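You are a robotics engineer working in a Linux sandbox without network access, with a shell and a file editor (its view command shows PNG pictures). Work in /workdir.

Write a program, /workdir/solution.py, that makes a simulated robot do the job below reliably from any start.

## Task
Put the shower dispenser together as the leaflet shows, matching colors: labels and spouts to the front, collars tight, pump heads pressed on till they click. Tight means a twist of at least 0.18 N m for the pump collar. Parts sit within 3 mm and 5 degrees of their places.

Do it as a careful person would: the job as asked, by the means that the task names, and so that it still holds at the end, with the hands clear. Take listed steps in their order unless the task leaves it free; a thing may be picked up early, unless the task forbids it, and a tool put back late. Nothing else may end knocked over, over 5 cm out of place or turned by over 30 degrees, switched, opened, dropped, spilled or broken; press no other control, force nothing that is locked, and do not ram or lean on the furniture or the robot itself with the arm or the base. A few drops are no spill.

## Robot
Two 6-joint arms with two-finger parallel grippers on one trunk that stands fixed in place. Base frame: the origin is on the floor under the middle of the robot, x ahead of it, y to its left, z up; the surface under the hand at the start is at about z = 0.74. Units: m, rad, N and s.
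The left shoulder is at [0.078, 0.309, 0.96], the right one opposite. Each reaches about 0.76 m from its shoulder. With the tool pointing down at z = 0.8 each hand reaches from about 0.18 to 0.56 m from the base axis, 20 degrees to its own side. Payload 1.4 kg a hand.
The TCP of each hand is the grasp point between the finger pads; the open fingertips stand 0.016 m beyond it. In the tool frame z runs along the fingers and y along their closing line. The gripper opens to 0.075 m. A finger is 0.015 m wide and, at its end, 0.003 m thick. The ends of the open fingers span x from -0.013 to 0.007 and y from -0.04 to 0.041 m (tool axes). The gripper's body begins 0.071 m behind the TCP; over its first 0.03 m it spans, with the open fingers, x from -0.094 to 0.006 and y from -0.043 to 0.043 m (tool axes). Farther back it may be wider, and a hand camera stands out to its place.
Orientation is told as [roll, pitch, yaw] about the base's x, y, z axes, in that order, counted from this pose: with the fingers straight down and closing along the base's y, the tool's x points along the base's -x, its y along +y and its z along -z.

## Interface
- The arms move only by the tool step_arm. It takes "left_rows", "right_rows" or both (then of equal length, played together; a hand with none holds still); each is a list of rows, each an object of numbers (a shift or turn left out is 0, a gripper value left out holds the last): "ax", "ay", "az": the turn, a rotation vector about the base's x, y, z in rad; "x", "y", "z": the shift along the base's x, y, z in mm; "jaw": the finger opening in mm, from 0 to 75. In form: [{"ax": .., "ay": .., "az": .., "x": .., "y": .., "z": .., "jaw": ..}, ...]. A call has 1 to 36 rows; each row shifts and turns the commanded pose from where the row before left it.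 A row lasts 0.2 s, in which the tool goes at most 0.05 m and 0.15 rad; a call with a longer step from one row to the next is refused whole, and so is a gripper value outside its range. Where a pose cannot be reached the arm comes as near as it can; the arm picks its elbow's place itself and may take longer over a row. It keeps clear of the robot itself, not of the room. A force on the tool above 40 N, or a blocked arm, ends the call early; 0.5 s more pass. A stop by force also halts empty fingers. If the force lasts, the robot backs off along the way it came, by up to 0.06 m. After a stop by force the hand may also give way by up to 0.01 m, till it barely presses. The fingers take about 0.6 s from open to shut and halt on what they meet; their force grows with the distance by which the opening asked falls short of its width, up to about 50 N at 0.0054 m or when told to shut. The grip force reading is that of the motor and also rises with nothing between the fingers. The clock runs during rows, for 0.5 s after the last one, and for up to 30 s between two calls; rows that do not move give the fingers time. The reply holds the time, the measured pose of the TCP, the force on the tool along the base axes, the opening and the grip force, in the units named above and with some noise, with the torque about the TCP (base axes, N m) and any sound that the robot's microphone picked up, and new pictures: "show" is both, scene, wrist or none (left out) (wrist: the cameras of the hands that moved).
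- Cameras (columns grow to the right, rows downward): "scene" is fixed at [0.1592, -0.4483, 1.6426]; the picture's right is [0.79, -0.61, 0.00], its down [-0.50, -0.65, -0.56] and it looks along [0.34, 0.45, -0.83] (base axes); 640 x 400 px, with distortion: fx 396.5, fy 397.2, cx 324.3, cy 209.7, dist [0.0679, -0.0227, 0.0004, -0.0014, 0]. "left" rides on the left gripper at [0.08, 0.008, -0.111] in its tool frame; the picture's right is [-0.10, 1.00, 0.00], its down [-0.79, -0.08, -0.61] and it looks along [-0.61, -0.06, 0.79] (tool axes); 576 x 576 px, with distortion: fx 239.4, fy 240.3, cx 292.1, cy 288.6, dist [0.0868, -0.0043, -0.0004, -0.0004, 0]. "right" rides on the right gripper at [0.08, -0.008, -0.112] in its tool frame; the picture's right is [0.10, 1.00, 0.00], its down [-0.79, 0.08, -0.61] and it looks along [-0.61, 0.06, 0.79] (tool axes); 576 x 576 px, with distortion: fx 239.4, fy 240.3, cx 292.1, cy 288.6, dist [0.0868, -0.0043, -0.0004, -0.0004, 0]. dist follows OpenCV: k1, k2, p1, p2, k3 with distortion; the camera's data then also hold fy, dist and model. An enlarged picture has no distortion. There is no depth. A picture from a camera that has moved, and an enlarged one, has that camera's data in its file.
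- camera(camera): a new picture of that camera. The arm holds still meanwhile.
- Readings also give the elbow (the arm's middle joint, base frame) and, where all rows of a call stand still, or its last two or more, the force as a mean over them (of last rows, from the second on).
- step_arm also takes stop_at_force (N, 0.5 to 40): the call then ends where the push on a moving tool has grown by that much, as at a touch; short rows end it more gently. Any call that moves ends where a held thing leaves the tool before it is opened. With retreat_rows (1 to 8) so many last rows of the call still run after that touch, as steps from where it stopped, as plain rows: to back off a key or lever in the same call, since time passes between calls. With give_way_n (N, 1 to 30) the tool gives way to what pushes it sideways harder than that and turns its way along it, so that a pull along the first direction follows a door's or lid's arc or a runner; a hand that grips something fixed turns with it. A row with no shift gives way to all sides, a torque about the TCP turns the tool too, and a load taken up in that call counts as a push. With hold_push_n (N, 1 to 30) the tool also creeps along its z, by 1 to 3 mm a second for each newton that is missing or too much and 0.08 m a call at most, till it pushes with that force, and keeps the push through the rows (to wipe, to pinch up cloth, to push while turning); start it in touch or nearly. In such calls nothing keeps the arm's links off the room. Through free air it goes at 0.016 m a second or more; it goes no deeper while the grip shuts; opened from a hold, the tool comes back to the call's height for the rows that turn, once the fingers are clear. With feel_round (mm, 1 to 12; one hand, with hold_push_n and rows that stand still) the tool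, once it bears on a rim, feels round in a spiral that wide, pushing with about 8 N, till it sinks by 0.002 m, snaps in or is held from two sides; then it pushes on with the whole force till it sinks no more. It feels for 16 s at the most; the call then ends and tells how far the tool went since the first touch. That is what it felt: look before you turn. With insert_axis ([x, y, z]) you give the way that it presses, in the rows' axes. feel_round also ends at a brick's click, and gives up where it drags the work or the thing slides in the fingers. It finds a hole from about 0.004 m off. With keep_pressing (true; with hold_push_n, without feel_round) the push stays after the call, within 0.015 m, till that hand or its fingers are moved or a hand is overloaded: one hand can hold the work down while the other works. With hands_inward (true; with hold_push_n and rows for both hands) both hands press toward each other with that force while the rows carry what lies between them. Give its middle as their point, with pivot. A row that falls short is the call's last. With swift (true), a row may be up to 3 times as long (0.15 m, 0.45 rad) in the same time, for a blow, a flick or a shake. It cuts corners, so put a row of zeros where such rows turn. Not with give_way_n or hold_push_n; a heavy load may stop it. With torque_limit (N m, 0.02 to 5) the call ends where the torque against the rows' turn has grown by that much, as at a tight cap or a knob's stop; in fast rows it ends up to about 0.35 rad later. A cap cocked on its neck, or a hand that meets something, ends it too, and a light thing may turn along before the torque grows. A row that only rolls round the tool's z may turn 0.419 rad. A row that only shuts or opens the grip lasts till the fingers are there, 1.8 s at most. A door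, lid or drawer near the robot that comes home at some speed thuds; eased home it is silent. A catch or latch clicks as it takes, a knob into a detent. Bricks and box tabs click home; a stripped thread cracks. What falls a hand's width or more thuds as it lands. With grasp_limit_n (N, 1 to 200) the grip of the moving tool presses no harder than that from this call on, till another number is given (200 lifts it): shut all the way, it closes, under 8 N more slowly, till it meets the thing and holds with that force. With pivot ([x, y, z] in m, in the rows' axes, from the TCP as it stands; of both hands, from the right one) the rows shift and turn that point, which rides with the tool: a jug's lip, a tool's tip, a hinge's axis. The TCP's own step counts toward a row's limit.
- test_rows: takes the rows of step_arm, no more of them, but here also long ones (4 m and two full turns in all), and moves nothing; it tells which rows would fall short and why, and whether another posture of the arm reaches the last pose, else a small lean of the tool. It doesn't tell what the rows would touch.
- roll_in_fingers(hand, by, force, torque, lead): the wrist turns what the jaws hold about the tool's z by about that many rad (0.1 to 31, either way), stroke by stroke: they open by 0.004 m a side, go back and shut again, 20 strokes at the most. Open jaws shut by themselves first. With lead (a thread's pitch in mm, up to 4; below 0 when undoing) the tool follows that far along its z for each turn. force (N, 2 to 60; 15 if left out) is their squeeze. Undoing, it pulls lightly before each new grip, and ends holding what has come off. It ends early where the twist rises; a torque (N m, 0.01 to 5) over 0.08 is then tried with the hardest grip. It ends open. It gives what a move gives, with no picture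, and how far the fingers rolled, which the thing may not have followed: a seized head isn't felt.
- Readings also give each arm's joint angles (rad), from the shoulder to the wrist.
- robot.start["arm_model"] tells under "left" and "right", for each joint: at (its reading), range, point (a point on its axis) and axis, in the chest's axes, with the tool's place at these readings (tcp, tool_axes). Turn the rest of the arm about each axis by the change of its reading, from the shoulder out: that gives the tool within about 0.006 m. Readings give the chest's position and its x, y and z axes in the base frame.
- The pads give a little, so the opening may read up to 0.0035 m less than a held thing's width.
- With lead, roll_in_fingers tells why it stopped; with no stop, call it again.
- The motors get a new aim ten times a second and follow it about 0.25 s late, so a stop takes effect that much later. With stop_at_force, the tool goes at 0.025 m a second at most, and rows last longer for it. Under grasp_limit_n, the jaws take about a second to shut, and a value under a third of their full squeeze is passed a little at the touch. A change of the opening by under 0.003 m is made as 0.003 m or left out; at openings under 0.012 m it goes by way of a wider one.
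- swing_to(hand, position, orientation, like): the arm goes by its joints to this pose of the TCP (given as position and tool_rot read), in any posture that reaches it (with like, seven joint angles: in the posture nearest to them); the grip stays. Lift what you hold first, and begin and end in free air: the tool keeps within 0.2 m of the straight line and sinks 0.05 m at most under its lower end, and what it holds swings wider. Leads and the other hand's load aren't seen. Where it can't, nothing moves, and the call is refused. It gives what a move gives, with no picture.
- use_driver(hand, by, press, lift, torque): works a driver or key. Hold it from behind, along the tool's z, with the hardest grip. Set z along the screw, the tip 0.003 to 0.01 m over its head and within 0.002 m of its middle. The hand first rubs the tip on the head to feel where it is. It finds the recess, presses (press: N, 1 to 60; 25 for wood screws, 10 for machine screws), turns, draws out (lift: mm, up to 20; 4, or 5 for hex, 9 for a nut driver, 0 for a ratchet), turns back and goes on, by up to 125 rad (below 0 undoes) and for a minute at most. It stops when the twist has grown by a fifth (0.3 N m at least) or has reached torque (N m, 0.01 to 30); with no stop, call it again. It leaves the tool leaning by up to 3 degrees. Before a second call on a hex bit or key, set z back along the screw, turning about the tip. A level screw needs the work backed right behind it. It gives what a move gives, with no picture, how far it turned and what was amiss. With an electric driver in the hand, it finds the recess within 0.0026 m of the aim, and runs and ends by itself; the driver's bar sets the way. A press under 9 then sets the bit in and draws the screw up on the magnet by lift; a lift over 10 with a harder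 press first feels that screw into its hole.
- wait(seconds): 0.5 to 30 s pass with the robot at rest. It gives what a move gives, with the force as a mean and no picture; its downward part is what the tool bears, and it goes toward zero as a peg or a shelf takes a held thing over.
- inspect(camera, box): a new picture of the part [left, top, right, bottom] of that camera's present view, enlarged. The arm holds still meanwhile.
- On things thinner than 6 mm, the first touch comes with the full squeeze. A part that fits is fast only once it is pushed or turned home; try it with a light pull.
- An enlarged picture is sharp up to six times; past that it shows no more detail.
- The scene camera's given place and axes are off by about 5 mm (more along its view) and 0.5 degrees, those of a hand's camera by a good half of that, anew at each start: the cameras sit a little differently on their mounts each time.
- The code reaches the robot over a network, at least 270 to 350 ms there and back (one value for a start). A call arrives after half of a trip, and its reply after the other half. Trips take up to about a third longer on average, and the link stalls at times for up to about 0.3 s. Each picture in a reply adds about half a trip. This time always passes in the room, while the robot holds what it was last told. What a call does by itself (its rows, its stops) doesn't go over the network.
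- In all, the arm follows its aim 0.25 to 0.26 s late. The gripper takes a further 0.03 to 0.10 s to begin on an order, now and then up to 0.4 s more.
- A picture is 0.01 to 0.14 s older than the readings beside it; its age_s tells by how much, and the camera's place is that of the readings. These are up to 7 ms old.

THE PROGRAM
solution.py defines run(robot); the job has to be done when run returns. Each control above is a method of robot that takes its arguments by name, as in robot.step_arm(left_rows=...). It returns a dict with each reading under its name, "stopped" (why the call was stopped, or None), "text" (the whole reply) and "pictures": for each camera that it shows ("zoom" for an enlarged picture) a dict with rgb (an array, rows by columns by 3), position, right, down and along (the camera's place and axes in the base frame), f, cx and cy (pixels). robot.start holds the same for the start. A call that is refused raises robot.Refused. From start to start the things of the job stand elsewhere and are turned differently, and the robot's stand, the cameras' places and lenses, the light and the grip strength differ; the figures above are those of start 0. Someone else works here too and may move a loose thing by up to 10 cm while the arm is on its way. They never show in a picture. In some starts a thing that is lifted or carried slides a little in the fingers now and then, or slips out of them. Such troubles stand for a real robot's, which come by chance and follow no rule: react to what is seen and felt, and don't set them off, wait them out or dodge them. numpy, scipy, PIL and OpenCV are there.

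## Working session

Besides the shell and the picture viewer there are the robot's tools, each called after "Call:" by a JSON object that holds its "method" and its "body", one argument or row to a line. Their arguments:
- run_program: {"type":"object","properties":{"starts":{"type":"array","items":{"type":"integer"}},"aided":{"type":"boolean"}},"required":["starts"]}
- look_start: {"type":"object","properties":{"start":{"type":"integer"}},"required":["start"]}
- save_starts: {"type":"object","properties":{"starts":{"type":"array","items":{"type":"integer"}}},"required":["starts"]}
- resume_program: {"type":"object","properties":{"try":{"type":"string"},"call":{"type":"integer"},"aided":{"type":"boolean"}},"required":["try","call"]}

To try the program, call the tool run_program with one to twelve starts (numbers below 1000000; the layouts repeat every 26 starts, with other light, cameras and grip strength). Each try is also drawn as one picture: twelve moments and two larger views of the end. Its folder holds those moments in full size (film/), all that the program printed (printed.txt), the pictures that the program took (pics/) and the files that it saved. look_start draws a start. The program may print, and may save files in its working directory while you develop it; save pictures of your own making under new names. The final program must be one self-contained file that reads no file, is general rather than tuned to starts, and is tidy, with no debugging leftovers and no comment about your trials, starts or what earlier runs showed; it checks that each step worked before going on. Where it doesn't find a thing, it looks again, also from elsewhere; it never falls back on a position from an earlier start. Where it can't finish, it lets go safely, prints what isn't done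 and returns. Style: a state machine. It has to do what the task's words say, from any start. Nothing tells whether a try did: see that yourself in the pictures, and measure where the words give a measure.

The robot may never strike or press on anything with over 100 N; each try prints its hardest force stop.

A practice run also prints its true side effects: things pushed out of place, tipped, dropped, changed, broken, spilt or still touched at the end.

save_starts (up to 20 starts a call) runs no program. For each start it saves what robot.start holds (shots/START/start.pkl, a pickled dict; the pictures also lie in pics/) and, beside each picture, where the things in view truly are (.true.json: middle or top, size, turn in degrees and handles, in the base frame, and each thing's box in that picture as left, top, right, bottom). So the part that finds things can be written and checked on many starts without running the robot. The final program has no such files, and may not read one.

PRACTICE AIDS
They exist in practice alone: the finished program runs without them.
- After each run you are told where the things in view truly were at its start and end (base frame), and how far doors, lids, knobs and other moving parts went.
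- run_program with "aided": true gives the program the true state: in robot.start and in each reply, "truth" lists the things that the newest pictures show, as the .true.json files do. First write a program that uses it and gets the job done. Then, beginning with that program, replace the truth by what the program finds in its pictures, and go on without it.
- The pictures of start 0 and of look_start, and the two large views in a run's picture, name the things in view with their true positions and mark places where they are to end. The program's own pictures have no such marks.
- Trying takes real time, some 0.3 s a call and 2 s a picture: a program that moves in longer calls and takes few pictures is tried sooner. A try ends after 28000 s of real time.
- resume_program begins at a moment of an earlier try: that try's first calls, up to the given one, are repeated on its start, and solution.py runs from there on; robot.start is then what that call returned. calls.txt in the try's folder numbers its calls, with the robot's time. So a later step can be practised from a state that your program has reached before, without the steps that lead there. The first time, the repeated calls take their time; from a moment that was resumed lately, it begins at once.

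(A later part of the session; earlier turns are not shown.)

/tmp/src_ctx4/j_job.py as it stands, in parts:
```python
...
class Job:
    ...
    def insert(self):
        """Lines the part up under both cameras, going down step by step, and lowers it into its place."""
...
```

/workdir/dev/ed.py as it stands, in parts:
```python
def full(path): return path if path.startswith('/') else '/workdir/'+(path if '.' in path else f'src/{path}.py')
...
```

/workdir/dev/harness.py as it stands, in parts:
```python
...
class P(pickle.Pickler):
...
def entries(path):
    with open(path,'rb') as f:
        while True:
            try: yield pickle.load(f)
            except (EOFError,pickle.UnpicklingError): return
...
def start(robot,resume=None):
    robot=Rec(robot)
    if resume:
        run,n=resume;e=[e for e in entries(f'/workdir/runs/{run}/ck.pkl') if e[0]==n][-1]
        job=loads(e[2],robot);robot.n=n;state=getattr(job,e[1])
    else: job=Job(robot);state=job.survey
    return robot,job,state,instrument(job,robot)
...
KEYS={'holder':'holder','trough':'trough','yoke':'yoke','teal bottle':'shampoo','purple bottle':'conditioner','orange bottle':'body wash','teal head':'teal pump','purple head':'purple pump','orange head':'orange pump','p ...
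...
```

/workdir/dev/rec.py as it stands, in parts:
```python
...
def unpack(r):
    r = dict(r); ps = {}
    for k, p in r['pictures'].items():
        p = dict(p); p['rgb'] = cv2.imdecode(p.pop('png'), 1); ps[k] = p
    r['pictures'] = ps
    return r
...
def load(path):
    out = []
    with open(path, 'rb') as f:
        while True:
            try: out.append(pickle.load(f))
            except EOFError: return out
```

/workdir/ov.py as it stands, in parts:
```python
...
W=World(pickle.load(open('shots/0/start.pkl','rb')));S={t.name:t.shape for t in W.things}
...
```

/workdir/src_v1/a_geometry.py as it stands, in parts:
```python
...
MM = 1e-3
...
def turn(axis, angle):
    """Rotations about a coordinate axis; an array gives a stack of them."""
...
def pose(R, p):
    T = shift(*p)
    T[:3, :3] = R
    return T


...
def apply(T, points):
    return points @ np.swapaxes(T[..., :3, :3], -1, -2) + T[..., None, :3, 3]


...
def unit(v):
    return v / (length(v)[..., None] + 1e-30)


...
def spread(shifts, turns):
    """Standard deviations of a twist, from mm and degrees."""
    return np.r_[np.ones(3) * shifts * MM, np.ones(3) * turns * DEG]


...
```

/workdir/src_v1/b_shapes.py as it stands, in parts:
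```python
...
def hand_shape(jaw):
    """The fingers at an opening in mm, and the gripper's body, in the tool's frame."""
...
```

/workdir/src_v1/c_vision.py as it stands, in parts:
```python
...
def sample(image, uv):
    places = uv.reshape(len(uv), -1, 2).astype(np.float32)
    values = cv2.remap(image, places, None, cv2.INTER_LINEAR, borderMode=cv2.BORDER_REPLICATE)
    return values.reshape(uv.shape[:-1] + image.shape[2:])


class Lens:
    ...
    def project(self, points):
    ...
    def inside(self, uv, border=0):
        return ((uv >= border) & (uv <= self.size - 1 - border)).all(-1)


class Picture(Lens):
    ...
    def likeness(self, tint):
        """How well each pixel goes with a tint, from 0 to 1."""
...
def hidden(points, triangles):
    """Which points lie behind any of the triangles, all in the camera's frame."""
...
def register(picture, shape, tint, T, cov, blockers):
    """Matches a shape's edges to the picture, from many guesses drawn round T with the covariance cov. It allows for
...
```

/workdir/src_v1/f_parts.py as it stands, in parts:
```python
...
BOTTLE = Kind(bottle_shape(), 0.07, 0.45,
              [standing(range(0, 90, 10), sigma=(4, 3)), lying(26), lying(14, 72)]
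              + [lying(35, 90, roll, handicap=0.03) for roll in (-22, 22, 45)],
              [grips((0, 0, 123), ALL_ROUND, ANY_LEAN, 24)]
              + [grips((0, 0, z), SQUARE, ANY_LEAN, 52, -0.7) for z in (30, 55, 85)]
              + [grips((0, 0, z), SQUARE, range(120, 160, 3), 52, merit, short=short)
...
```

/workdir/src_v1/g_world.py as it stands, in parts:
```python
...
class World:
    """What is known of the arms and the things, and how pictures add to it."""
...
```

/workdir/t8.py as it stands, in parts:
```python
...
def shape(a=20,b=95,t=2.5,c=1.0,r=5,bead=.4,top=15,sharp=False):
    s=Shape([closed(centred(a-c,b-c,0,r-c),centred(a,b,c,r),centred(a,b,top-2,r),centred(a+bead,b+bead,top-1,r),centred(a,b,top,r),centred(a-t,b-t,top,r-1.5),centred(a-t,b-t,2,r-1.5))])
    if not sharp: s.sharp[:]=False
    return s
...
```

View /workdir/v/sheet.png

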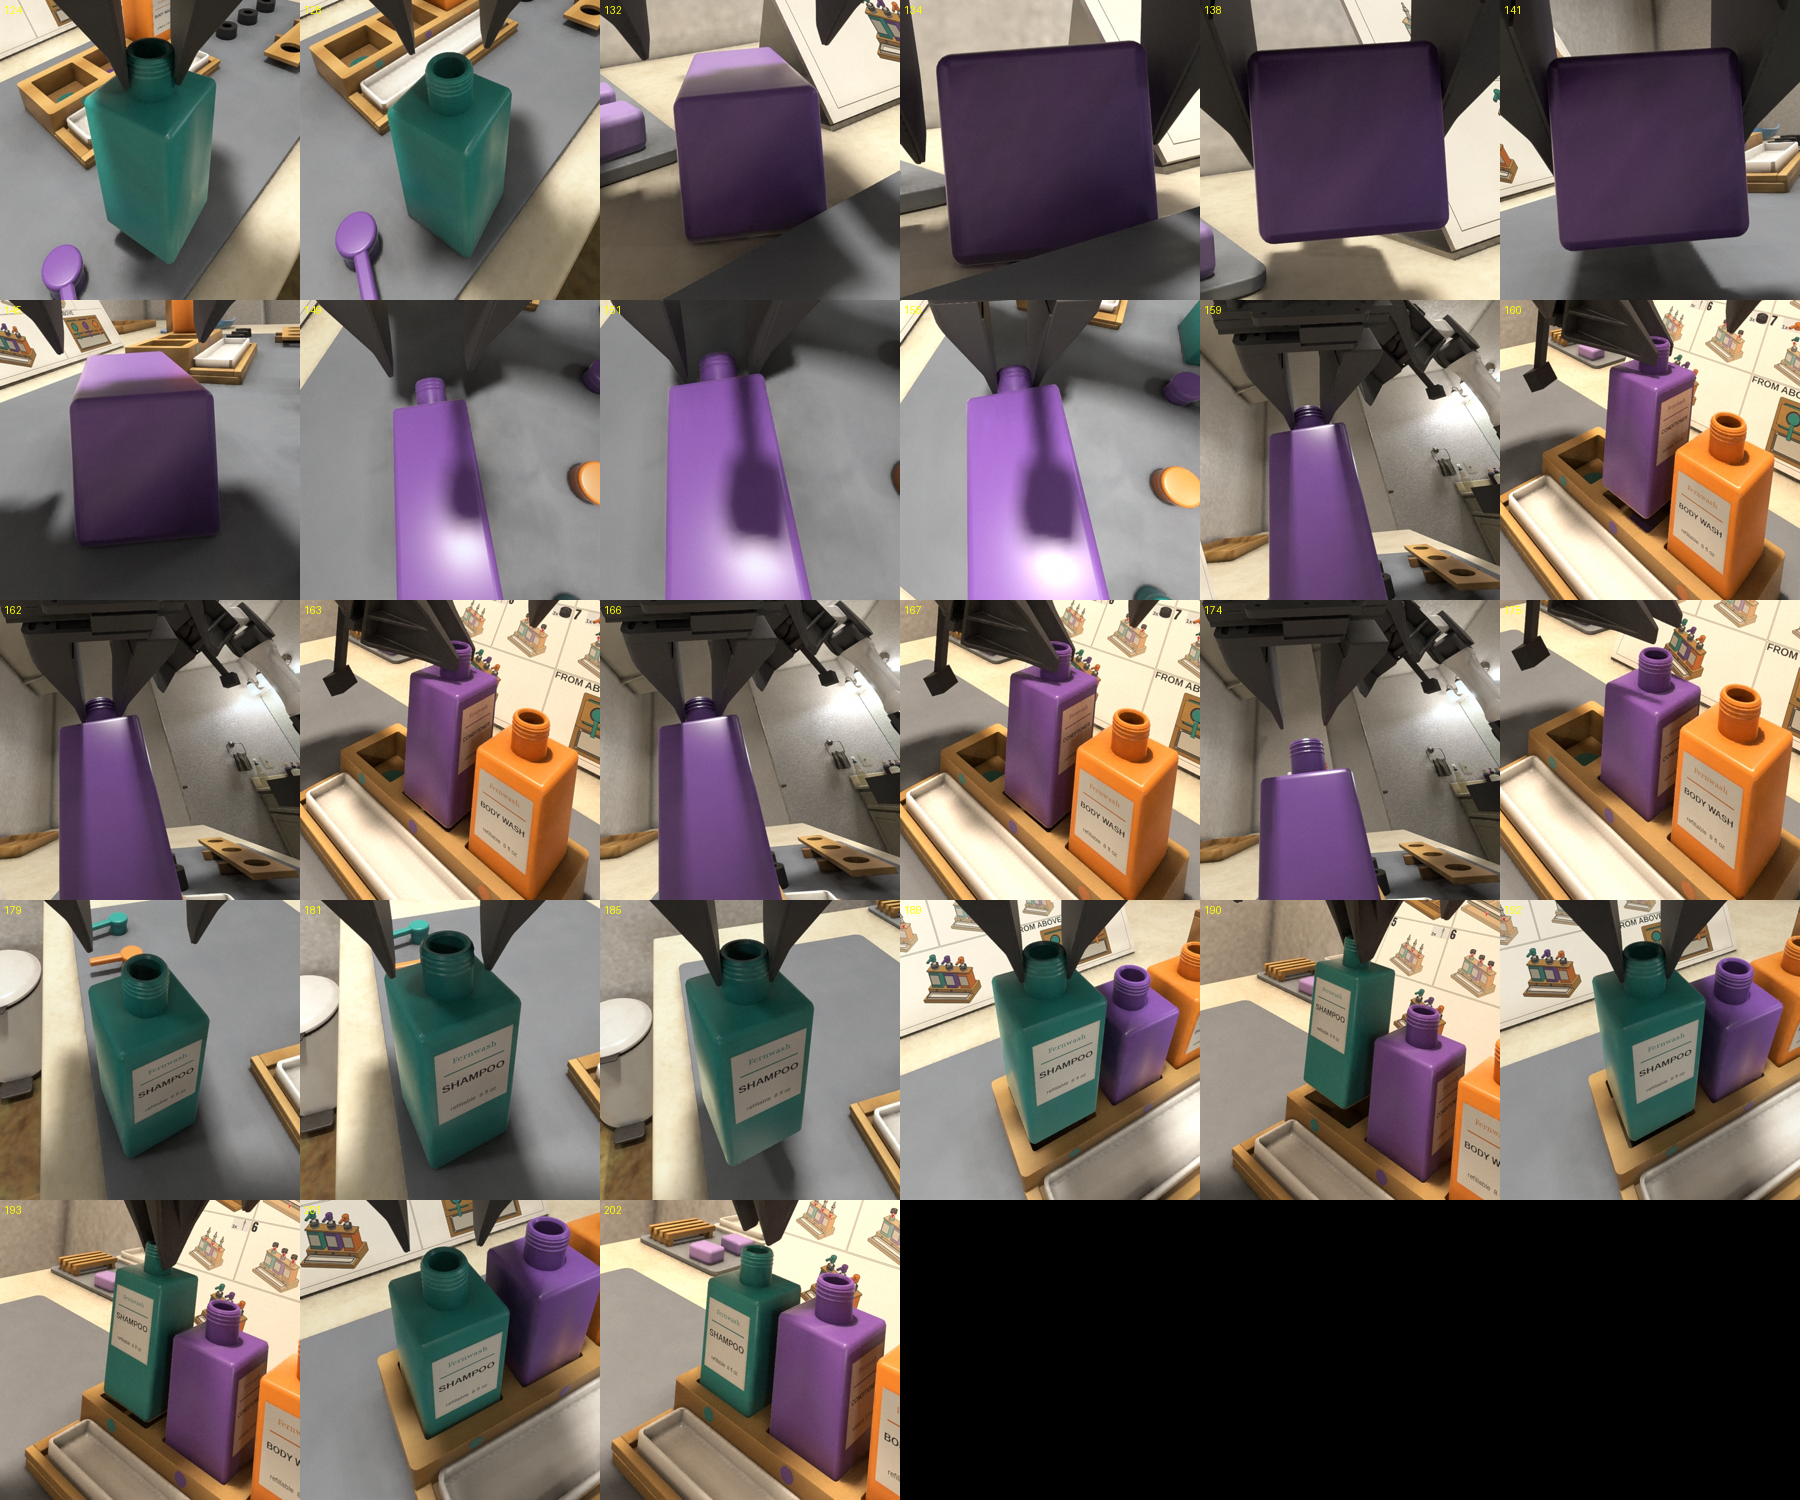

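```bash
cd /workdir; cat runs/025_start1054/pics/160_zoom.json; cat ov.py | head -30; cat > dev/labset.py <<'E'
"""rectified bottle faces from recorded runs, with the truth of which one has the label"""
import sys,glob;sys.path.insert(0,'/workdir/dev')
from harness import *
import rec
SH={t.name:t for t in World(pickle.load(open('/workdir/shots/0/start.pkl','rb'))).things}
ys,zs=np.arange(-26,26.1,1.0),np.arange(0,106.1,1.0)
G=np.stack([np.full((len(zs),len(ys)),-26.),*np.meshgrid(ys,zs)],-1)*MM
out=[]
for d in sorted(glob.glob('/workdir/runs/02[0-3]_*')):
    ov={}
    for n,name,T,sup,others,arms in entries(d+'/ov.pkl'):
        if 'bottle' in name and sup>BOTTLE.needed: ov.setdefault(n,{})[name]=(T,sup,others,arms)
    truth={};cnt=0
    for n,name,kw,r,_ in entries(d+'/rec.pkl'):
        if n>330: break
        tr={t['name']:t for t in r.get('truth',[])}
        if n not in ov or not r.get('pictures'): continue
        p=Picture(list(rec.unpack(r)['pictures'].values())[0],None)
        for nm,(T,sup,others,arms) in ov[n].items():
            t=[x for k,x in tr.items() if KEYS[nm] in k and 'bottle' in k]
            if not t: continue
            t=t[0];W=p.read@T
            if n>230 and (n+len(nm))%3: continue
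            bl=np.vstack([apply(Q,SH[k].shape.triangles) for k,Q in others.items() if k!=nm]+[apply(Q,hand_shape(round(w/MM)).triangles) for Q,w in arms])
            for k in range(4):
                F=T@turn(Z,k*np.pi/2);P=apply(F,G.reshape(-1,3));cos=unit(P)@F[:3,X]
                if cos.max()<.15: continue
                uv=p.project(P);c=P.reshape(len(zs),len(ys),3)[::4,::4].reshape(-1,3)
                hid=hidden(c,bl).reshape(27,14).astype(np.uint8);hid=cv2.resize(cv2.dilate(hid,np.ones((2,2),np.uint8)),(len(ys),len(zs)),interpolation=cv2.INTER_NEAREST)
                seen=(p.inside(uv)&(cos>.1)).reshape(len(zs),len(ys))&(hid==0)
                if seen.mean()<.1: continue
                nrm=-(W@turn(Z,k*np.pi/2))[:3,X];a=np.radians(t['yaw']-90)
                lab=None if t['tilt']>25 else bool(nrm[0]*np.cos(a)+nrm[1]*np.sin(a)>.7)
                out.append(dict(run=d.split('/')[-1],n=n,name=nm,k=k,label=lab,cos=float(np.median(cos)),sup=sup,rgb=sample(p.rgb,uv.reshape(len(zs),len(ys),2)).astype(np.uint8),like=sample(p.likeness(nm.split()[0]),uv.reshape(len(zs),len(ys),2)).astype(np.float16),seen=seen,px=p.f[0]/np.median(P[:,2])*MM));cnt+=1
    print(d,cnt,flush=True)
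pickle.dump(out,open('/workdir/dev/labset.pkl','wb'))
E
time python3 dev/labset.py
```

```text
{"position": [0.3376, -0.0873, 1.0137], "right": [-0.6986, 0.71, -0.0889], "down": [0.0053, 0.1294, 0.9916], "along": [0.7155, 0.6923, -0.0941], "f": 674.2, "cx": 306.9, "cy": 625.5, "age_s": 0.032}"""python3 ov.py RUN n1 n2 ... : pictures of these calls with the matched outlines (green = prior, red = match)"""
from dev.dbg import *
from harness import entries
run=sys.argv[1];args=sys.argv[2:];opt={a[0]:float(a[2:]) for a in args if '=' in a};ns=[int(a) for a in args if '=' not in a]
W=World(pickle.load(open('shots/0/start.pkl','rb')));S={t.name:t.shape for t in W.things}
ov={}
for e in entries(f'runs/{run}/ov.pkl'): ov.setdefault(e[0],[]).append(e)
ims={}
for n,name,kw,r,tag in entries(f'runs/{run}/rec.pkl'):
    if n in ns and r['pictures']:
        p=Picture(list(rec.unpack(r)['pictures'].values())[0],None);im=np.uint8(255*(p.rgb/255)**.8).copy();txt=f'{n} {kw.get("camera","")[:1]}'
        for _,name,T,sup,poses,hands in ov.get(n,[]):
            bl=np.vstack([apply(P,S[k].triangles) for k,P in poses.items() if k!=name]+[apply(P,hand_shape(round(w/MM)).triangles) for P,w in hands])
            for TT,col in ([(poses[name],(0,255,0))] if opt.get('p') else [])+[(T,(255,0,0) if 'orange' not in name else (0,60,255))]:
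                X_,_,_=outline(p,S[name],TT,bl,most=130)
                for q in p.project(apply(TT,X_)): cv2.circle(im,(int(q[0]*16),int(q[1]*16)),14,col,-1,cv2.LINE_AA,4)
            txt+=' %s%.2f'%(name.split()[-1][:2] if name[-1].isalpha() else name[:2],sup)
        cv2.putText(im,txt,(4,22),0,.7,(0,0,0),4);cv2.putText(im,txt,(4,22),0,.7,(255,255,0),2);ims[n]=im
save([ims[n] for n in ns if n in ims],cols=int(opt.get('c',3)),scale=opt.get('s',.75))
/workdir/runs/020_start52 128
/workdir/runs/020_start58 131
/workdir/runs/020_start60 66
/workdir/runs/020_start63 113
/workdir/runs/021_start13 82
/workdir/runs/021_start14 69
/workdir/runs/021_start15 104
/workdir/runs/021_start16 213
/workdir/runs/022_start17 129
/workdir/runs/022_start18 132
/workdir/runs/022_start19 128
/workdir/runs/022_start20 134
/workdir/runs/022_start42 136
/workdir/runs/022_start86 65
/workdir/runs/023_start112 139
/workdir/runs/023_start55 114
/workdir/runs/023_start57 129
/workdir/runs/023_start61 118
/workdir/runs/023_start64 138
/workdir/runs/023_start79 95
real	0m37.658s
user	0m38.373s
sys	0m1.573s
```

```bash
cd /workdir; cat > dev/labgeo.py <<'E'
import pickle,numpy as np,cv2
D=pickle.load(open('/workdir/dev/labset.pkl','rb'))
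print(len(D),sum(d['label'] is True for d in D),sum(d['label'] is False for d in D))
ims=[]
for c in('teal','purple','orange'):
  for lab in (True,False):
    E=[d for d in D if d['label'] is lab and c in d['name'] and d['cos']>.4]
    w=sum(d['seen'].astype(float) for d in E)+1e-6
    m=sum(d['rgb']*d['seen'][...,None].astype(float) for d in E)/w[...,None];ims.append(m)
    if lab:
        l=sum(d['like'].astype(float)*d['seen'] for d in E)/w
        print(c,'y',l[55:85].mean(0).round(1));print('  z',l[:,18:35].mean(1).round(1))
im=np.hstack(ims)[::-1].astype(np.uint8);cv2.imwrite('/workdir/v/a.png',cv2.resize(im,None,fx=5,fy=5,interpolation=cv2.INTER_NEAREST)[...,::-1])
E
python3 dev/labgeo.py
```

```text
2363 1034 1275
teal y [0.5 0.5 0.7 0.9 0.9 0.9 0.2 0.  0.  0.  0.  0.  0.  0.  0.  0.  0.  0.
 0.  0.  0.  0.  0.  0.  0.  0.  0.  0.  0.  0.  0.  0.  0.  0.  0.  0.
 0.  0.  0.  0.  0.  0.  0.  0.  0.  0.  0.1 0.7 0.9 0.7 0.5 0.4 0.4]
  z [0.  0.1 0.6 0.9 0.9 1.  1.  1.  1.  1.  1.  1.  1.  1.  1.  1.  1.  1.
 1.  1.  1.  1.  1.  1.  1.  1.  1.  1.  1.  1.  1.  1.  1.  1.  1.  1.
 1.  1.  1.  1.  1.  1.  0.7 0.3 0.  0.  0.  0.  0.  0.  0.  0.  0.  0.
 0.  0.  0.  0.  0.  0.  0.  0.  0.  0.  0.  0.  0.  0.  0.  0.  0.  0.
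 0.  0.  0.  0.  0.  0.  0.  0.  0.  0.  0.  0.  0.  0.  0.  0.  0.  0.
 0.  0.  0.  0.2 0.4 0.9 1.  1.  1.  1.  1.  1.  1.  1.  1.  1.  0.9]
purple y [0.5 0.6 0.7 0.8 0.9 0.8 0.1 0.  0.  0.  0.  0.  0.  0.  0.  0.  0.  0.
 0.  0.  0.  0.  0.  0.  0.  0.  0.  0.  0.  0.  0.  0.  0.  0.  0.  0.
 0.  0.  0.  0.  0.  0.  0.  0.  0.  0.  0.  0.7 0.9 0.8 0.6 0.3 0.3]
  z [0.  0.1 0.4 0.7 0.8 0.8 0.8 0.8 0.8 0.9 0.9 0.9 0.9 0.9 0.9 0.9 0.9 0.9
 0.9 0.9 0.9 0.9 0.9 0.9 0.9 0.9 0.9 0.9 0.9 0.9 0.9 0.9 0.9 0.9 0.9 0.9
 0.9 0.9 0.9 0.9 0.9 0.9 0.7 0.4 0.1 0.  0.  0.  0.  0.  0.  0.  0.  0.
 0.  0.  0.  0.  0.  0.  0.  0.  0.  0.  0.  0.  0.  0.  0.  0.  0.  0.
 0.  0.  0.  0.  0.  0.  0.  0.  0.  0.  0.  0.  0.  0.  0.  0.  0.  0.
 0.  0.  0.  0.1 0.2 0.7 0.9 1.  1.  1.  1.  1.  1.  1.  1.  0.9 0.9]
orange y [0.6 0.6 0.7 0.9 1.  0.9 0.2 0.  0.  0.  0.  0.  0.  0.  0.  0.  0.  0.
 0.  0.  0.  0.  0.  0.  0.  0.  0.  0.  0.  0.  0.  0.  0.  0.  0.  0.
 0.  0.  0.  0.  0.  0.  0.  0.  0.  0.  0.1 0.8 0.9 0.8 0.7 0.6 0.5]
  z [0.5 0.6 0.7 0.8 0.9 1.  1.  1.  1.  1.  1.  1.  1.  1.  1.  1.  1.  1.
 1.  1.  1.  1.  1.  1.  1.  1.  1.  1.  1.  1.  1.  1.  1.  1.  1.  1.
 1.  1.  1.  1.  1.  1.  0.7 0.4 0.1 0.  0.  0.  0.  0.  0.  0.  0.  0.
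 0.  0.  0.  0.  0.  0.  0.  0.  0.  0.  0.  0.  0.  0.  0.  0.  0.  0.
 0.  0.  0.  0.  0.  0.  0.  0.  0.  0.  0.  0.  0.  0.  0.  0.  0.  0.
 0.  0.  0.  0.1 0.4 0.9 1.  1.  0.9 0.9 0.9 0.9 1.  1.  1.  0.9 0.9]
```

```bash
cd /workdir; cat > dev/lab1054.py <<'E'
import sys,json;sys.path.insert(0,'/workdir/dev')
from harness import *
from PIL import Image
ys,zs=np.arange(-26,26.1,1.0),np.arange(0,106.1,1.0)
G=np.stack([np.full((len(zs),len(ys)),-26.),*np.meshgrid(ys,zs)],-1)*MM
def pic(n):
    b=f'/workdir/runs/025_start1054/pics/{n:03d}_zoom';raw=json.load(open(b+'.json'));raw['rgb']=np.array(Image.open(b+'.png').convert('RGB'));return Picture(raw,None)
# corners of a face in the 300 px sheet (turned by 180 degrees), and where they are on the bottle
def by_corners(p,pts,obj):
    uv=(p.size-1)-np.array(pts,float)*p.size/300
    K=np.array([[p.f[0],0,p.c[0]],[0,p.f[1],p.c[1]],[0,0,1]]);ok,r,t=cv2.solvePnP(np.array(obj,float)*MM,uv,K,None,flags=cv2.SOLVEPNP_SQPNP)
    return pose(cv2.Rodrigues(r)[0],t[:,0])
C={149:([(94,104),(167,101),(99,299),(200,299),(130,80)],[(-26,26,104),(-26,-26,104),(-26,26,18),(-26,-26,18),(-12,0,129)]),
151:([(72,84),(163,77),(67,299),(210,299),(116,56)],[(-26,26,104),(-26,-26,104),(-26,26,30),(-26,-26,30),(-12,0,129)]),
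156:([(68,99),(159,92),(66,299),(206,299),(110,68)],[(-26,26,104),(-26,-26,104),(-26,26,32),(-26,-26,32),(-12,0,129)]),
159:([(70,132),(146,125),(70,299),(182,299),(107,108)],[(-26,26,104),(-26,-26,104),(-26,26,35),(-26,-26,35),(-12,0,129)]),
160:([(108,68),(149,80),(196,66),(112,186),(146,215),(160,42)],[(-26,26,104),(-26,-26,104),(26,-26,104),(-26,26,0),(-26,-26,0),(0,0,129)]),
163:([(110,72),(153,86),(200,70),(106,198),(142,226),(160,46)],[(-26,26,104),(-26,-26,104),(26,-26,104),(-26,26,0),(-26,-26,0),(0,0,129)]),
175:([(106,88),(150,108),(199,86),(102,190),(138,218),(154,56)],[(-26,26,104),(-26,-26,104),(26,-26,104),(-26,26,28),(-26,-26,28),(0,0,129)]),
190:([(176,143),(213,160),(262,139),(168,258),(202,282),(222,112)],[(-26,26,104),(-26,-26,104),(26,-26,104),(-26,26,28),(-26,-26,28),(0,0,129)]),
201:([(186,56),(250,72),(190,160),(244,186),(250,26)],[(-26,26,104),(-26,-26,104),(-26,26,28),(-26,-26,28),(0,0,129)])}
out=[];ims=[]
for n,(pts,obj) in C.items():
    p=pic(n);T=by_corners(p,pts,obj);m=register(p,BOTTLE.shape,'purple',T,np.diag(spread(3,2)**2),np.zeros((0,3,3)));T=m.T
    for k in range(4):
        F=T@turn(Z,k*np.pi/2);P=apply(F,G.reshape(-1,3));cos=unit(P)@F[:3,X]
        if cos.max()<.2: continue
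        uv=p.project(P);seen=(p.inside(uv)&(cos>.1)).reshape(len(zs),len(ys));uv=uv.reshape(len(zs),len(ys),2)
        if n>=160 and k==1: seen[:55 if n<170 else 75]=False
        if n>=175: seen[:30]=False
        d=dict(run='1054',n=n,name='purple bottle',k=k,label=k==1,cos=float(np.median(cos)),sup=m.support,rgb=sample(p.rgb,uv).astype(np.uint8),like=sample(p.likeness('purple'),uv),seen=seen,px=0);out.append(d)
        ims.append(np.vstack([np.dstack([d['like']*255]*3).astype(np.uint8),d['rgb']])*np.vstack([seen,seen])[...,None])
        g=lambda Z_:[d['like'][z,26+y] for y in(-14,0,14) for z in Z_ if seen[z,26+y]]
        on,off=g((50,60,70,80,89)),g((12,22,33,99));print(n,k,'sup %.2f'%m.support,'on %.2f/%d off %.2f/%d'%(np.mean(on or [9]),len(on),np.mean(off or [9]),len(off)))
pickle.dump(out,open('/workdir/dev/lab1054.pkl','wb'));cv2.imwrite('/workdir/v/a.png',cv2.resize(np.hstack(ims)[::-1],None,fx=2.4,fy=2.4)[...,::-1])
E
python3 dev/lab1054.py
```

```text
149 0 sup 0.70 on 1.00/15 off 0.65/11
151 0 sup 0.71 on 1.00/15 off 0.67/6
156 0 sup 0.73 on 1.00/15 off 0.67/6
159 0 sup 0.60 on 1.00/15 off 0.77/6
160 0 sup 0.20 on 0.97/15 off 0.25/12
160 1 sup 0.20 on 0.16/12 off 1.00/3
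163 0 sup 0.27 on 0.97/15 off 0.25/12
163 1 sup 0.27 on 0.12/12 off 1.00/3
175 0 sup 0.15 on 0.60/15 off 0.50/6
175 1 sup 0.15 on 0.00/6 off 0.33/3
190 0 sup 0.27 on 0.96/15 off 0.50/6
190 1 sup 0.27 on 0.33/6 off 0.67/3
201 0 sup 0.10 on 0.80/15 off 0.83/6
201 1 sup 0.10 on 1.00/6 off 1.00/3
```

View /workdir/v/a.png

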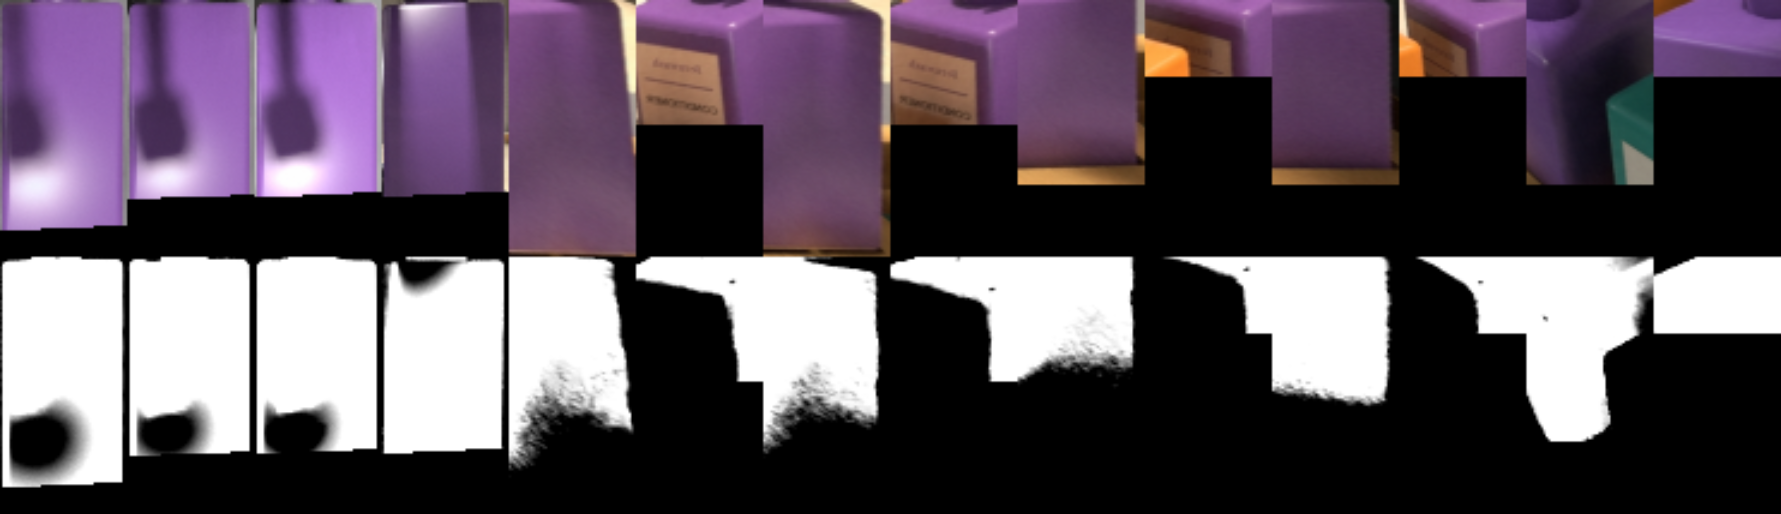

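```bash
cd /workdir; cat > dev/labtest.py <<'E'
import pickle,numpy as np,cv2
np.set_printoptions(precision=2,suppress=True,linewidth=200)
D=pickle.load(open('/workdir/dev/labset.pkl','rb'))+[d for d in pickle.load(open('/workdir/dev/lab1054.pkl','rb')) if d['sup']>.4 or d['k']==0 and d['n']<200]
CH={'teal':0,'purple':1,'orange':2}
Y=np.arange(-15,16,5)
def stat(d,gap=4):
    c=CH[d['name'].split()[0]];L=np.log(d['rgb'].astype(float)+10);v=[]
    for a,b in((94-gap,94+gap),(44+gap,44-gap)):
        ok=d['seen'][a,26+Y]&d['seen'][b,26+Y];dl=(L[a,26+Y]-L[b,26+Y])[ok]
        v+=list(np.c_[dl[:,c],dl[:,c]-(dl.sum(1)-dl[:,c])/2])
    return (np.median(v,0),len(v)) if len(v)>=5 else (None,len(v))
def old(d):
    g=lambda Z_:[float(d['like'][z,26+y]) for y in(-14,0,14) for z in Z_ if d['seen'][z,26+y]]
    on,off=g((50,60,70,80,89)),g((12,22,33,99))
    if d['cos']>.2 and len(on)>=5 and len(off)>=3 and np.mean(off)>.6: return np.clip(5*(np.mean(off)-np.mean(on)-.4),-1,1)
if __name__=='__main__':
  for col in CH:
    for lab in(True,False,None):
      for lo,hi in((.2,.35),(.35,1)):
        E=[d for d in D if d['label'] is lab and col in d['name'] and lo<d['cos']<=hi];S=np.array([s for s in(stat(d)[0] for d in E) if s is not None]);O=np.array([o for o in map(old,E) if o is not None])
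        if len(S): print(col,lab,(lo,hi),len(E),len(S),'weak',np.percentile(S[:,0],[0,2,10,50,90,98,100]),'chroma',np.percentile(S[:,1],[0,2,10,50,90,98,100]),'old',len(O),(O>0).sum())
  for d in D:
    if d['run']=='1054': print(d['n'],d['k'],stat(d))
  h=np.concatenate([cv2.cvtColor(d['rgb'].astype(np.float32),cv2.COLOR_RGB2HSV)[10:100:4,10:43:4,0][d['seen'][10:100:4,10:43:4]] for d in D if 'purple' in d['name'] and d['label'] is False]);print('hue',np.percentile(h,[1,3,10,50,90,97,99,99.7]))
  for d in D:
    if d['run']=='1054' and d['n']in(160,175): print(cv2.cvtColor(d['rgb'].astype(np.float32),cv2.COLOR_RGB2HSV)[10:100:10,26].T)
E
python3 dev/labtest.py
```

```text
teal True (0.2, 0.35) 76 76 weak [0.04 0.5  0.64 0.95 1.11 1.2  1.22] chroma [0.   0.29 0.35 0.61 0.79 0.85 0.87] old 63 63
teal True (0.35, 1) 280 274 weak [0.   0.89 1.04 1.14 1.28 1.38 1.42] chroma [-0.01  0.53  0.62  0.72  0.91  1.    1.02] old 269 269
teal False (0.2, 0.35) 90 75 weak [-0.16 -0.11 -0.08 -0.01  0.08  0.12  0.16] chroma [-0.19 -0.11 -0.08 -0.    0.06  0.12  0.13] old 47 1
teal False (0.35, 1) 321 285 weak [-0.77 -0.18 -0.05 -0.    0.06  0.12  0.14] chroma [-0.78 -0.39 -0.06  0.01  0.05  0.08  0.18] old 230 0
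teal None (0.2, 0.35) 1 1 weak [-0.03 -0.03 -0.03 -0.03 -0.03 -0.03 -0.03] chroma [-0.01 -0.01 -0.01 -0.01 -0.01 -0.01 -0.01] old 0 0
teal None (0.35, 1) 10 10 weak [-0.1  -0.1  -0.09 -0.04 -0.02 -0.01 -0.01] chroma [-0.14 -0.12 -0.08 -0.03 -0.02 -0.02 -0.02] old 10 0
purple True (0.2, 0.35) 53 51 weak [0.58 0.59 0.68 0.79 0.9  0.98 0.99] chroma [0.26 0.3  0.31 0.39 0.43 0.46 0.47] old 36 36
purple True (0.35, 1) 227 226 weak [0.12 0.59 0.72 0.87 0.97 1.02 1.03] chroma [0.09 0.32 0.35 0.42 0.45 0.48 0.5 ] old 201 201
purple False (0.2, 0.35) 78 74 weak [-0.15 -0.09 -0.07 -0.01  0.04  0.09  0.11] chroma [-0.03 -0.03 -0.02  0.    0.02  0.03  0.04] old 34 2
purple False (0.35, 1) 249 208 weak [-0.26 -0.13 -0.08 -0.01  0.03  0.05  0.16] chroma [-0.04 -0.03 -0.02  0.    0.02  0.03  0.06] old 163 0
purple None (0.2, 0.35) 5 5 weak [-0.04 -0.04 -0.04  0.    0.07  0.08  0.08] chroma [-0.04 -0.04 -0.03 -0.02 -0.01 -0.   -0.  ] old 2 0
purple None (0.35, 1) 21 21 weak [-0.05 -0.05 -0.03 -0.    0.01  0.03  0.04] chroma [-0.03 -0.03 -0.02 -0.01  0.    0.01  0.01] old 20 0
orange True (0.2, 0.35) 48 46 weak [0.61 0.67 0.74 0.86 1.05 1.12 1.15] chroma [0.47 0.52 0.59 0.75 1.04 1.05 1.06] old 45 45
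orange True (0.35, 1) 275 275 weak [0.18 0.82 0.97 1.12 1.28 1.37 1.44] chroma [0.16 0.6  0.72 0.89 1.06 1.1  1.12] old 274 274
orange False (0.2, 0.35) 64 56 weak [-0.1  -0.09 -0.05  0.02  0.07  0.24  0.3 ] chroma [-0.2  -0.08 -0.05  0.01  0.05  0.16  0.23] old 44 0
orange False (0.35, 1) 293 257 weak [-0.19 -0.08 -0.05  0.    0.05  0.1   0.11] chroma [-0.23 -0.07 -0.04 -0.    0.03  0.05  0.13] old 249 0
orange None (0.2, 0.35) 2 2 weak [0.   0.   0.   0.   0.01 0.01 0.01] chroma [0.   0.   0.   0.02 0.03 0.03 0.03] old 0 0
orange None (0.35, 1) 7 7 weak [-0.12 -0.11 -0.1  -0.04 -0.02 -0.01 -0.01] chroma [-0.1  -0.1  -0.1  -0.05 -0.02 -0.02 -0.01] old 6 0
149 0 (array([-0.04, -0.03]), 14)
151 0 (array([-0.01, -0.02]), 14)
156 0 (array([-0.01, -0.02]), 14)
159 0 (array([ 0.03, -0.02]), 14)
160 0 (array([-0.03, -0.  ]), 14)
163 0 (array([-0.06, -0.01]), 14)
175 0 (array([0.16, 0.01]), 14)
190 0 (array([ 0.11, -0.  ]), 14)
hue [  6.67  19.44 261.67 275.68 305.   334.29 348.57 355.  ]
[[321.54 308.57 307.27 302.   300.   296.25 293.85 288.51 290.59]
 [  0.33   0.32   0.3    0.3    0.3    0.31   0.36   0.41   0.42]
 [119.   111.   111.   100.    96.   103.   107.   114.   121.  ]]
[[ 52.73  30.    32.68 335.17 314.12 305.14 301.82 298.06 294.71]
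 [  0.13   0.59   0.58   0.42   0.34   0.32   0.32   0.31   0.34]
 [254.   158.   211.    69.    99.   109.   102.   101.   100.  ]]
```

```bash
cd /workdir; cat > /tmp/t.py <<'E'
import sys;sys.path.insert(0,'/workdir/dev')
from labtest import *
def stat2(d,gap=4):
    L=np.log(d['rgb'].astype(float)+10);v=[]
    for a,b in((94-gap,94+gap),(44+gap,44-gap)):
        ok=d['seen'][a,26+Y]&d['seen'][b,26+Y];v+=list((L[a,26+Y]-L[b,26+Y])[ok])
    return np.median(v,0).max() if len(v)>=5 else None
for lab in(True,False,None):
    S=[(stat2(d),d['run'],d['n'],d['name'],round(d['sup'],2),round(d['cos'],2)) for d in D if d['label'] is lab and d['cos']>.2];S=sorted(s for s in S if s[0] is not None)
    print(lab,len(S),np.percentile([s[0] for s in S],[0,.5,2,10,50,90,98,99.5,100]));print([(round(float(s[0]),2),*s[1:]) for s in (S[:6] if lab else S[-5:])])
E
python3 /tmp/t.py; for r in 025_start1052 025_start1055; do grep -n "swing_to" runs/$r/calls.txt | tr '\n' ';'; echo; done
```

```text
True 948 [0.02 0.34 0.63 0.77 1.04 1.23 1.35 1.4  1.44]
[(0.02, '022_start20', 310, 'teal bottle', np.float64(0.38), 0.51), (0.05, '021_start16', 34, 'teal bottle', np.float64(0.57), 0.23), (0.12, '021_start15', 213, 'purple bottle', np.float64(0.53), 0.69), (0.18, '020_start58', 70, 'orange bottle', np.float64(0.46), 0.65), (0.33, '023_start55', 15, 'purple bottle', np.float64(0.68), 0.36), (0.35, '023_start112', 167, 'purple bottle', np.float64(0.38), 0.56)]
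False 955 [-0.19 -0.13 -0.08 -0.04  0.01  0.07  0.19  0.23  0.32]
[(0.25, '023_start55', 293, 'orange bottle', np.float64(0.57), 0.27), (0.26, '023_start112', 213, 'teal bottle', np.float64(0.63), 0.49), (0.29, '023_start112', 216, 'teal bottle', np.float64(0.6), 0.5), (0.3, '022_start18', 219, 'orange bottle', np.float64(0.69), 0.23), (0.32, '022_start20', 228, 'teal bottle', np.float64(0.67), 0.49)]
None 46 [-0.03 -0.03 -0.02 -0.01  0.    0.02  0.07  0.1   0.11]
[(0.02, '021_start14', 13, 'purple bottle', np.float64(0.48), 0.61), (0.03, '021_start14', 125, 'purple bottle', np.float64(0.69), 0.91), (0.04, '021_start14', 130, 'purple bottle', np.float64(0.74), 0.91), (0.07, '020_start58', 117, 'purple bottle', np.float64(0.4), 0.21), (0.11, '021_start14', 107, 'purple bottle', np.float64(0.41), 0.21)]
542:542 1036.9 s swing_to;558:558 1074.8 s swing_to;598:598 1148.5 s swing_to;653:653 1252.7 s swing_to;
126:126 239.2 s swing_to;649:649 1143.9 s swing_to;686:686 1201.5 s swing_to;733:733 1275.1 s swing_to;
```

```bash
cd /workdir; ls; ls src src_v1 dev; wc -l src/*; cat build.sh; diff -r src src_v1 && echo same
```

```text
E006.pkl
armdata.pkl
build.sh
cams006.pkl
dev
err007.pkl
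err007b.pkl
errD.pkl
heads.pkl
kin0.py
mont.py
ov.py
pics
rack006.pkl
runs
shots
solution.py
src
src_ctx10
src_ctx8
src_ctx9
src_v1
start0
t.py
t2.py
t3.py
t4.py
t5.py
t6.py
t7.py
t8.py
t9.py
v
dev:
__pycache__
calib.py
dbg.py
dots.py
drop.py
ed.py
ends.py
est.py
fitshape.py
full.py
harness.py
hd.py
kin.py
lab1054.pkl
lab1054.py
labgeo.py
labset.pkl
labset.py
labtest.py
main.py
main_a.py
meet.pkl
meet.py
meet2.py
mesh.py
mock.py
oor.py
part.py
rec.py
replay_all.py
resrch.py
sheet.py
simple.py
srch.py
sup.py
surv.py
tools.py
tr.py
txt.py

src:
a_geometry.py
b_shapes.py
c_vision.py
d_belief.py
e_arm.py
f_parts.py
g_world.py
h_planner.py
i_driver.py
j_job.py

src_v1:
a_geometry.py
b_shapes.py
c_vision.py
d_belief.py
e_arm.py
f_parts.py
g_world.py
h_planner.py
i_driver.py
j_job.py
   160 src/a_geometry.py
   160 src/b_shapes.py
   285 src/c_vision.py
   116 src/d_belief.py
   126 src/e_arm.py
   137 src/f_parts.py
   225 src/g_world.py
   277 src/h_planner.py
   171 src/i_driver.py
   672 src/j_job.py
  2329 total
#!/bin/bash
# joins the sources into dev/main.py (the self-contained program)
cat /workdir/src/[a-z]_*.py > /workdir/dev/main.py
same
```

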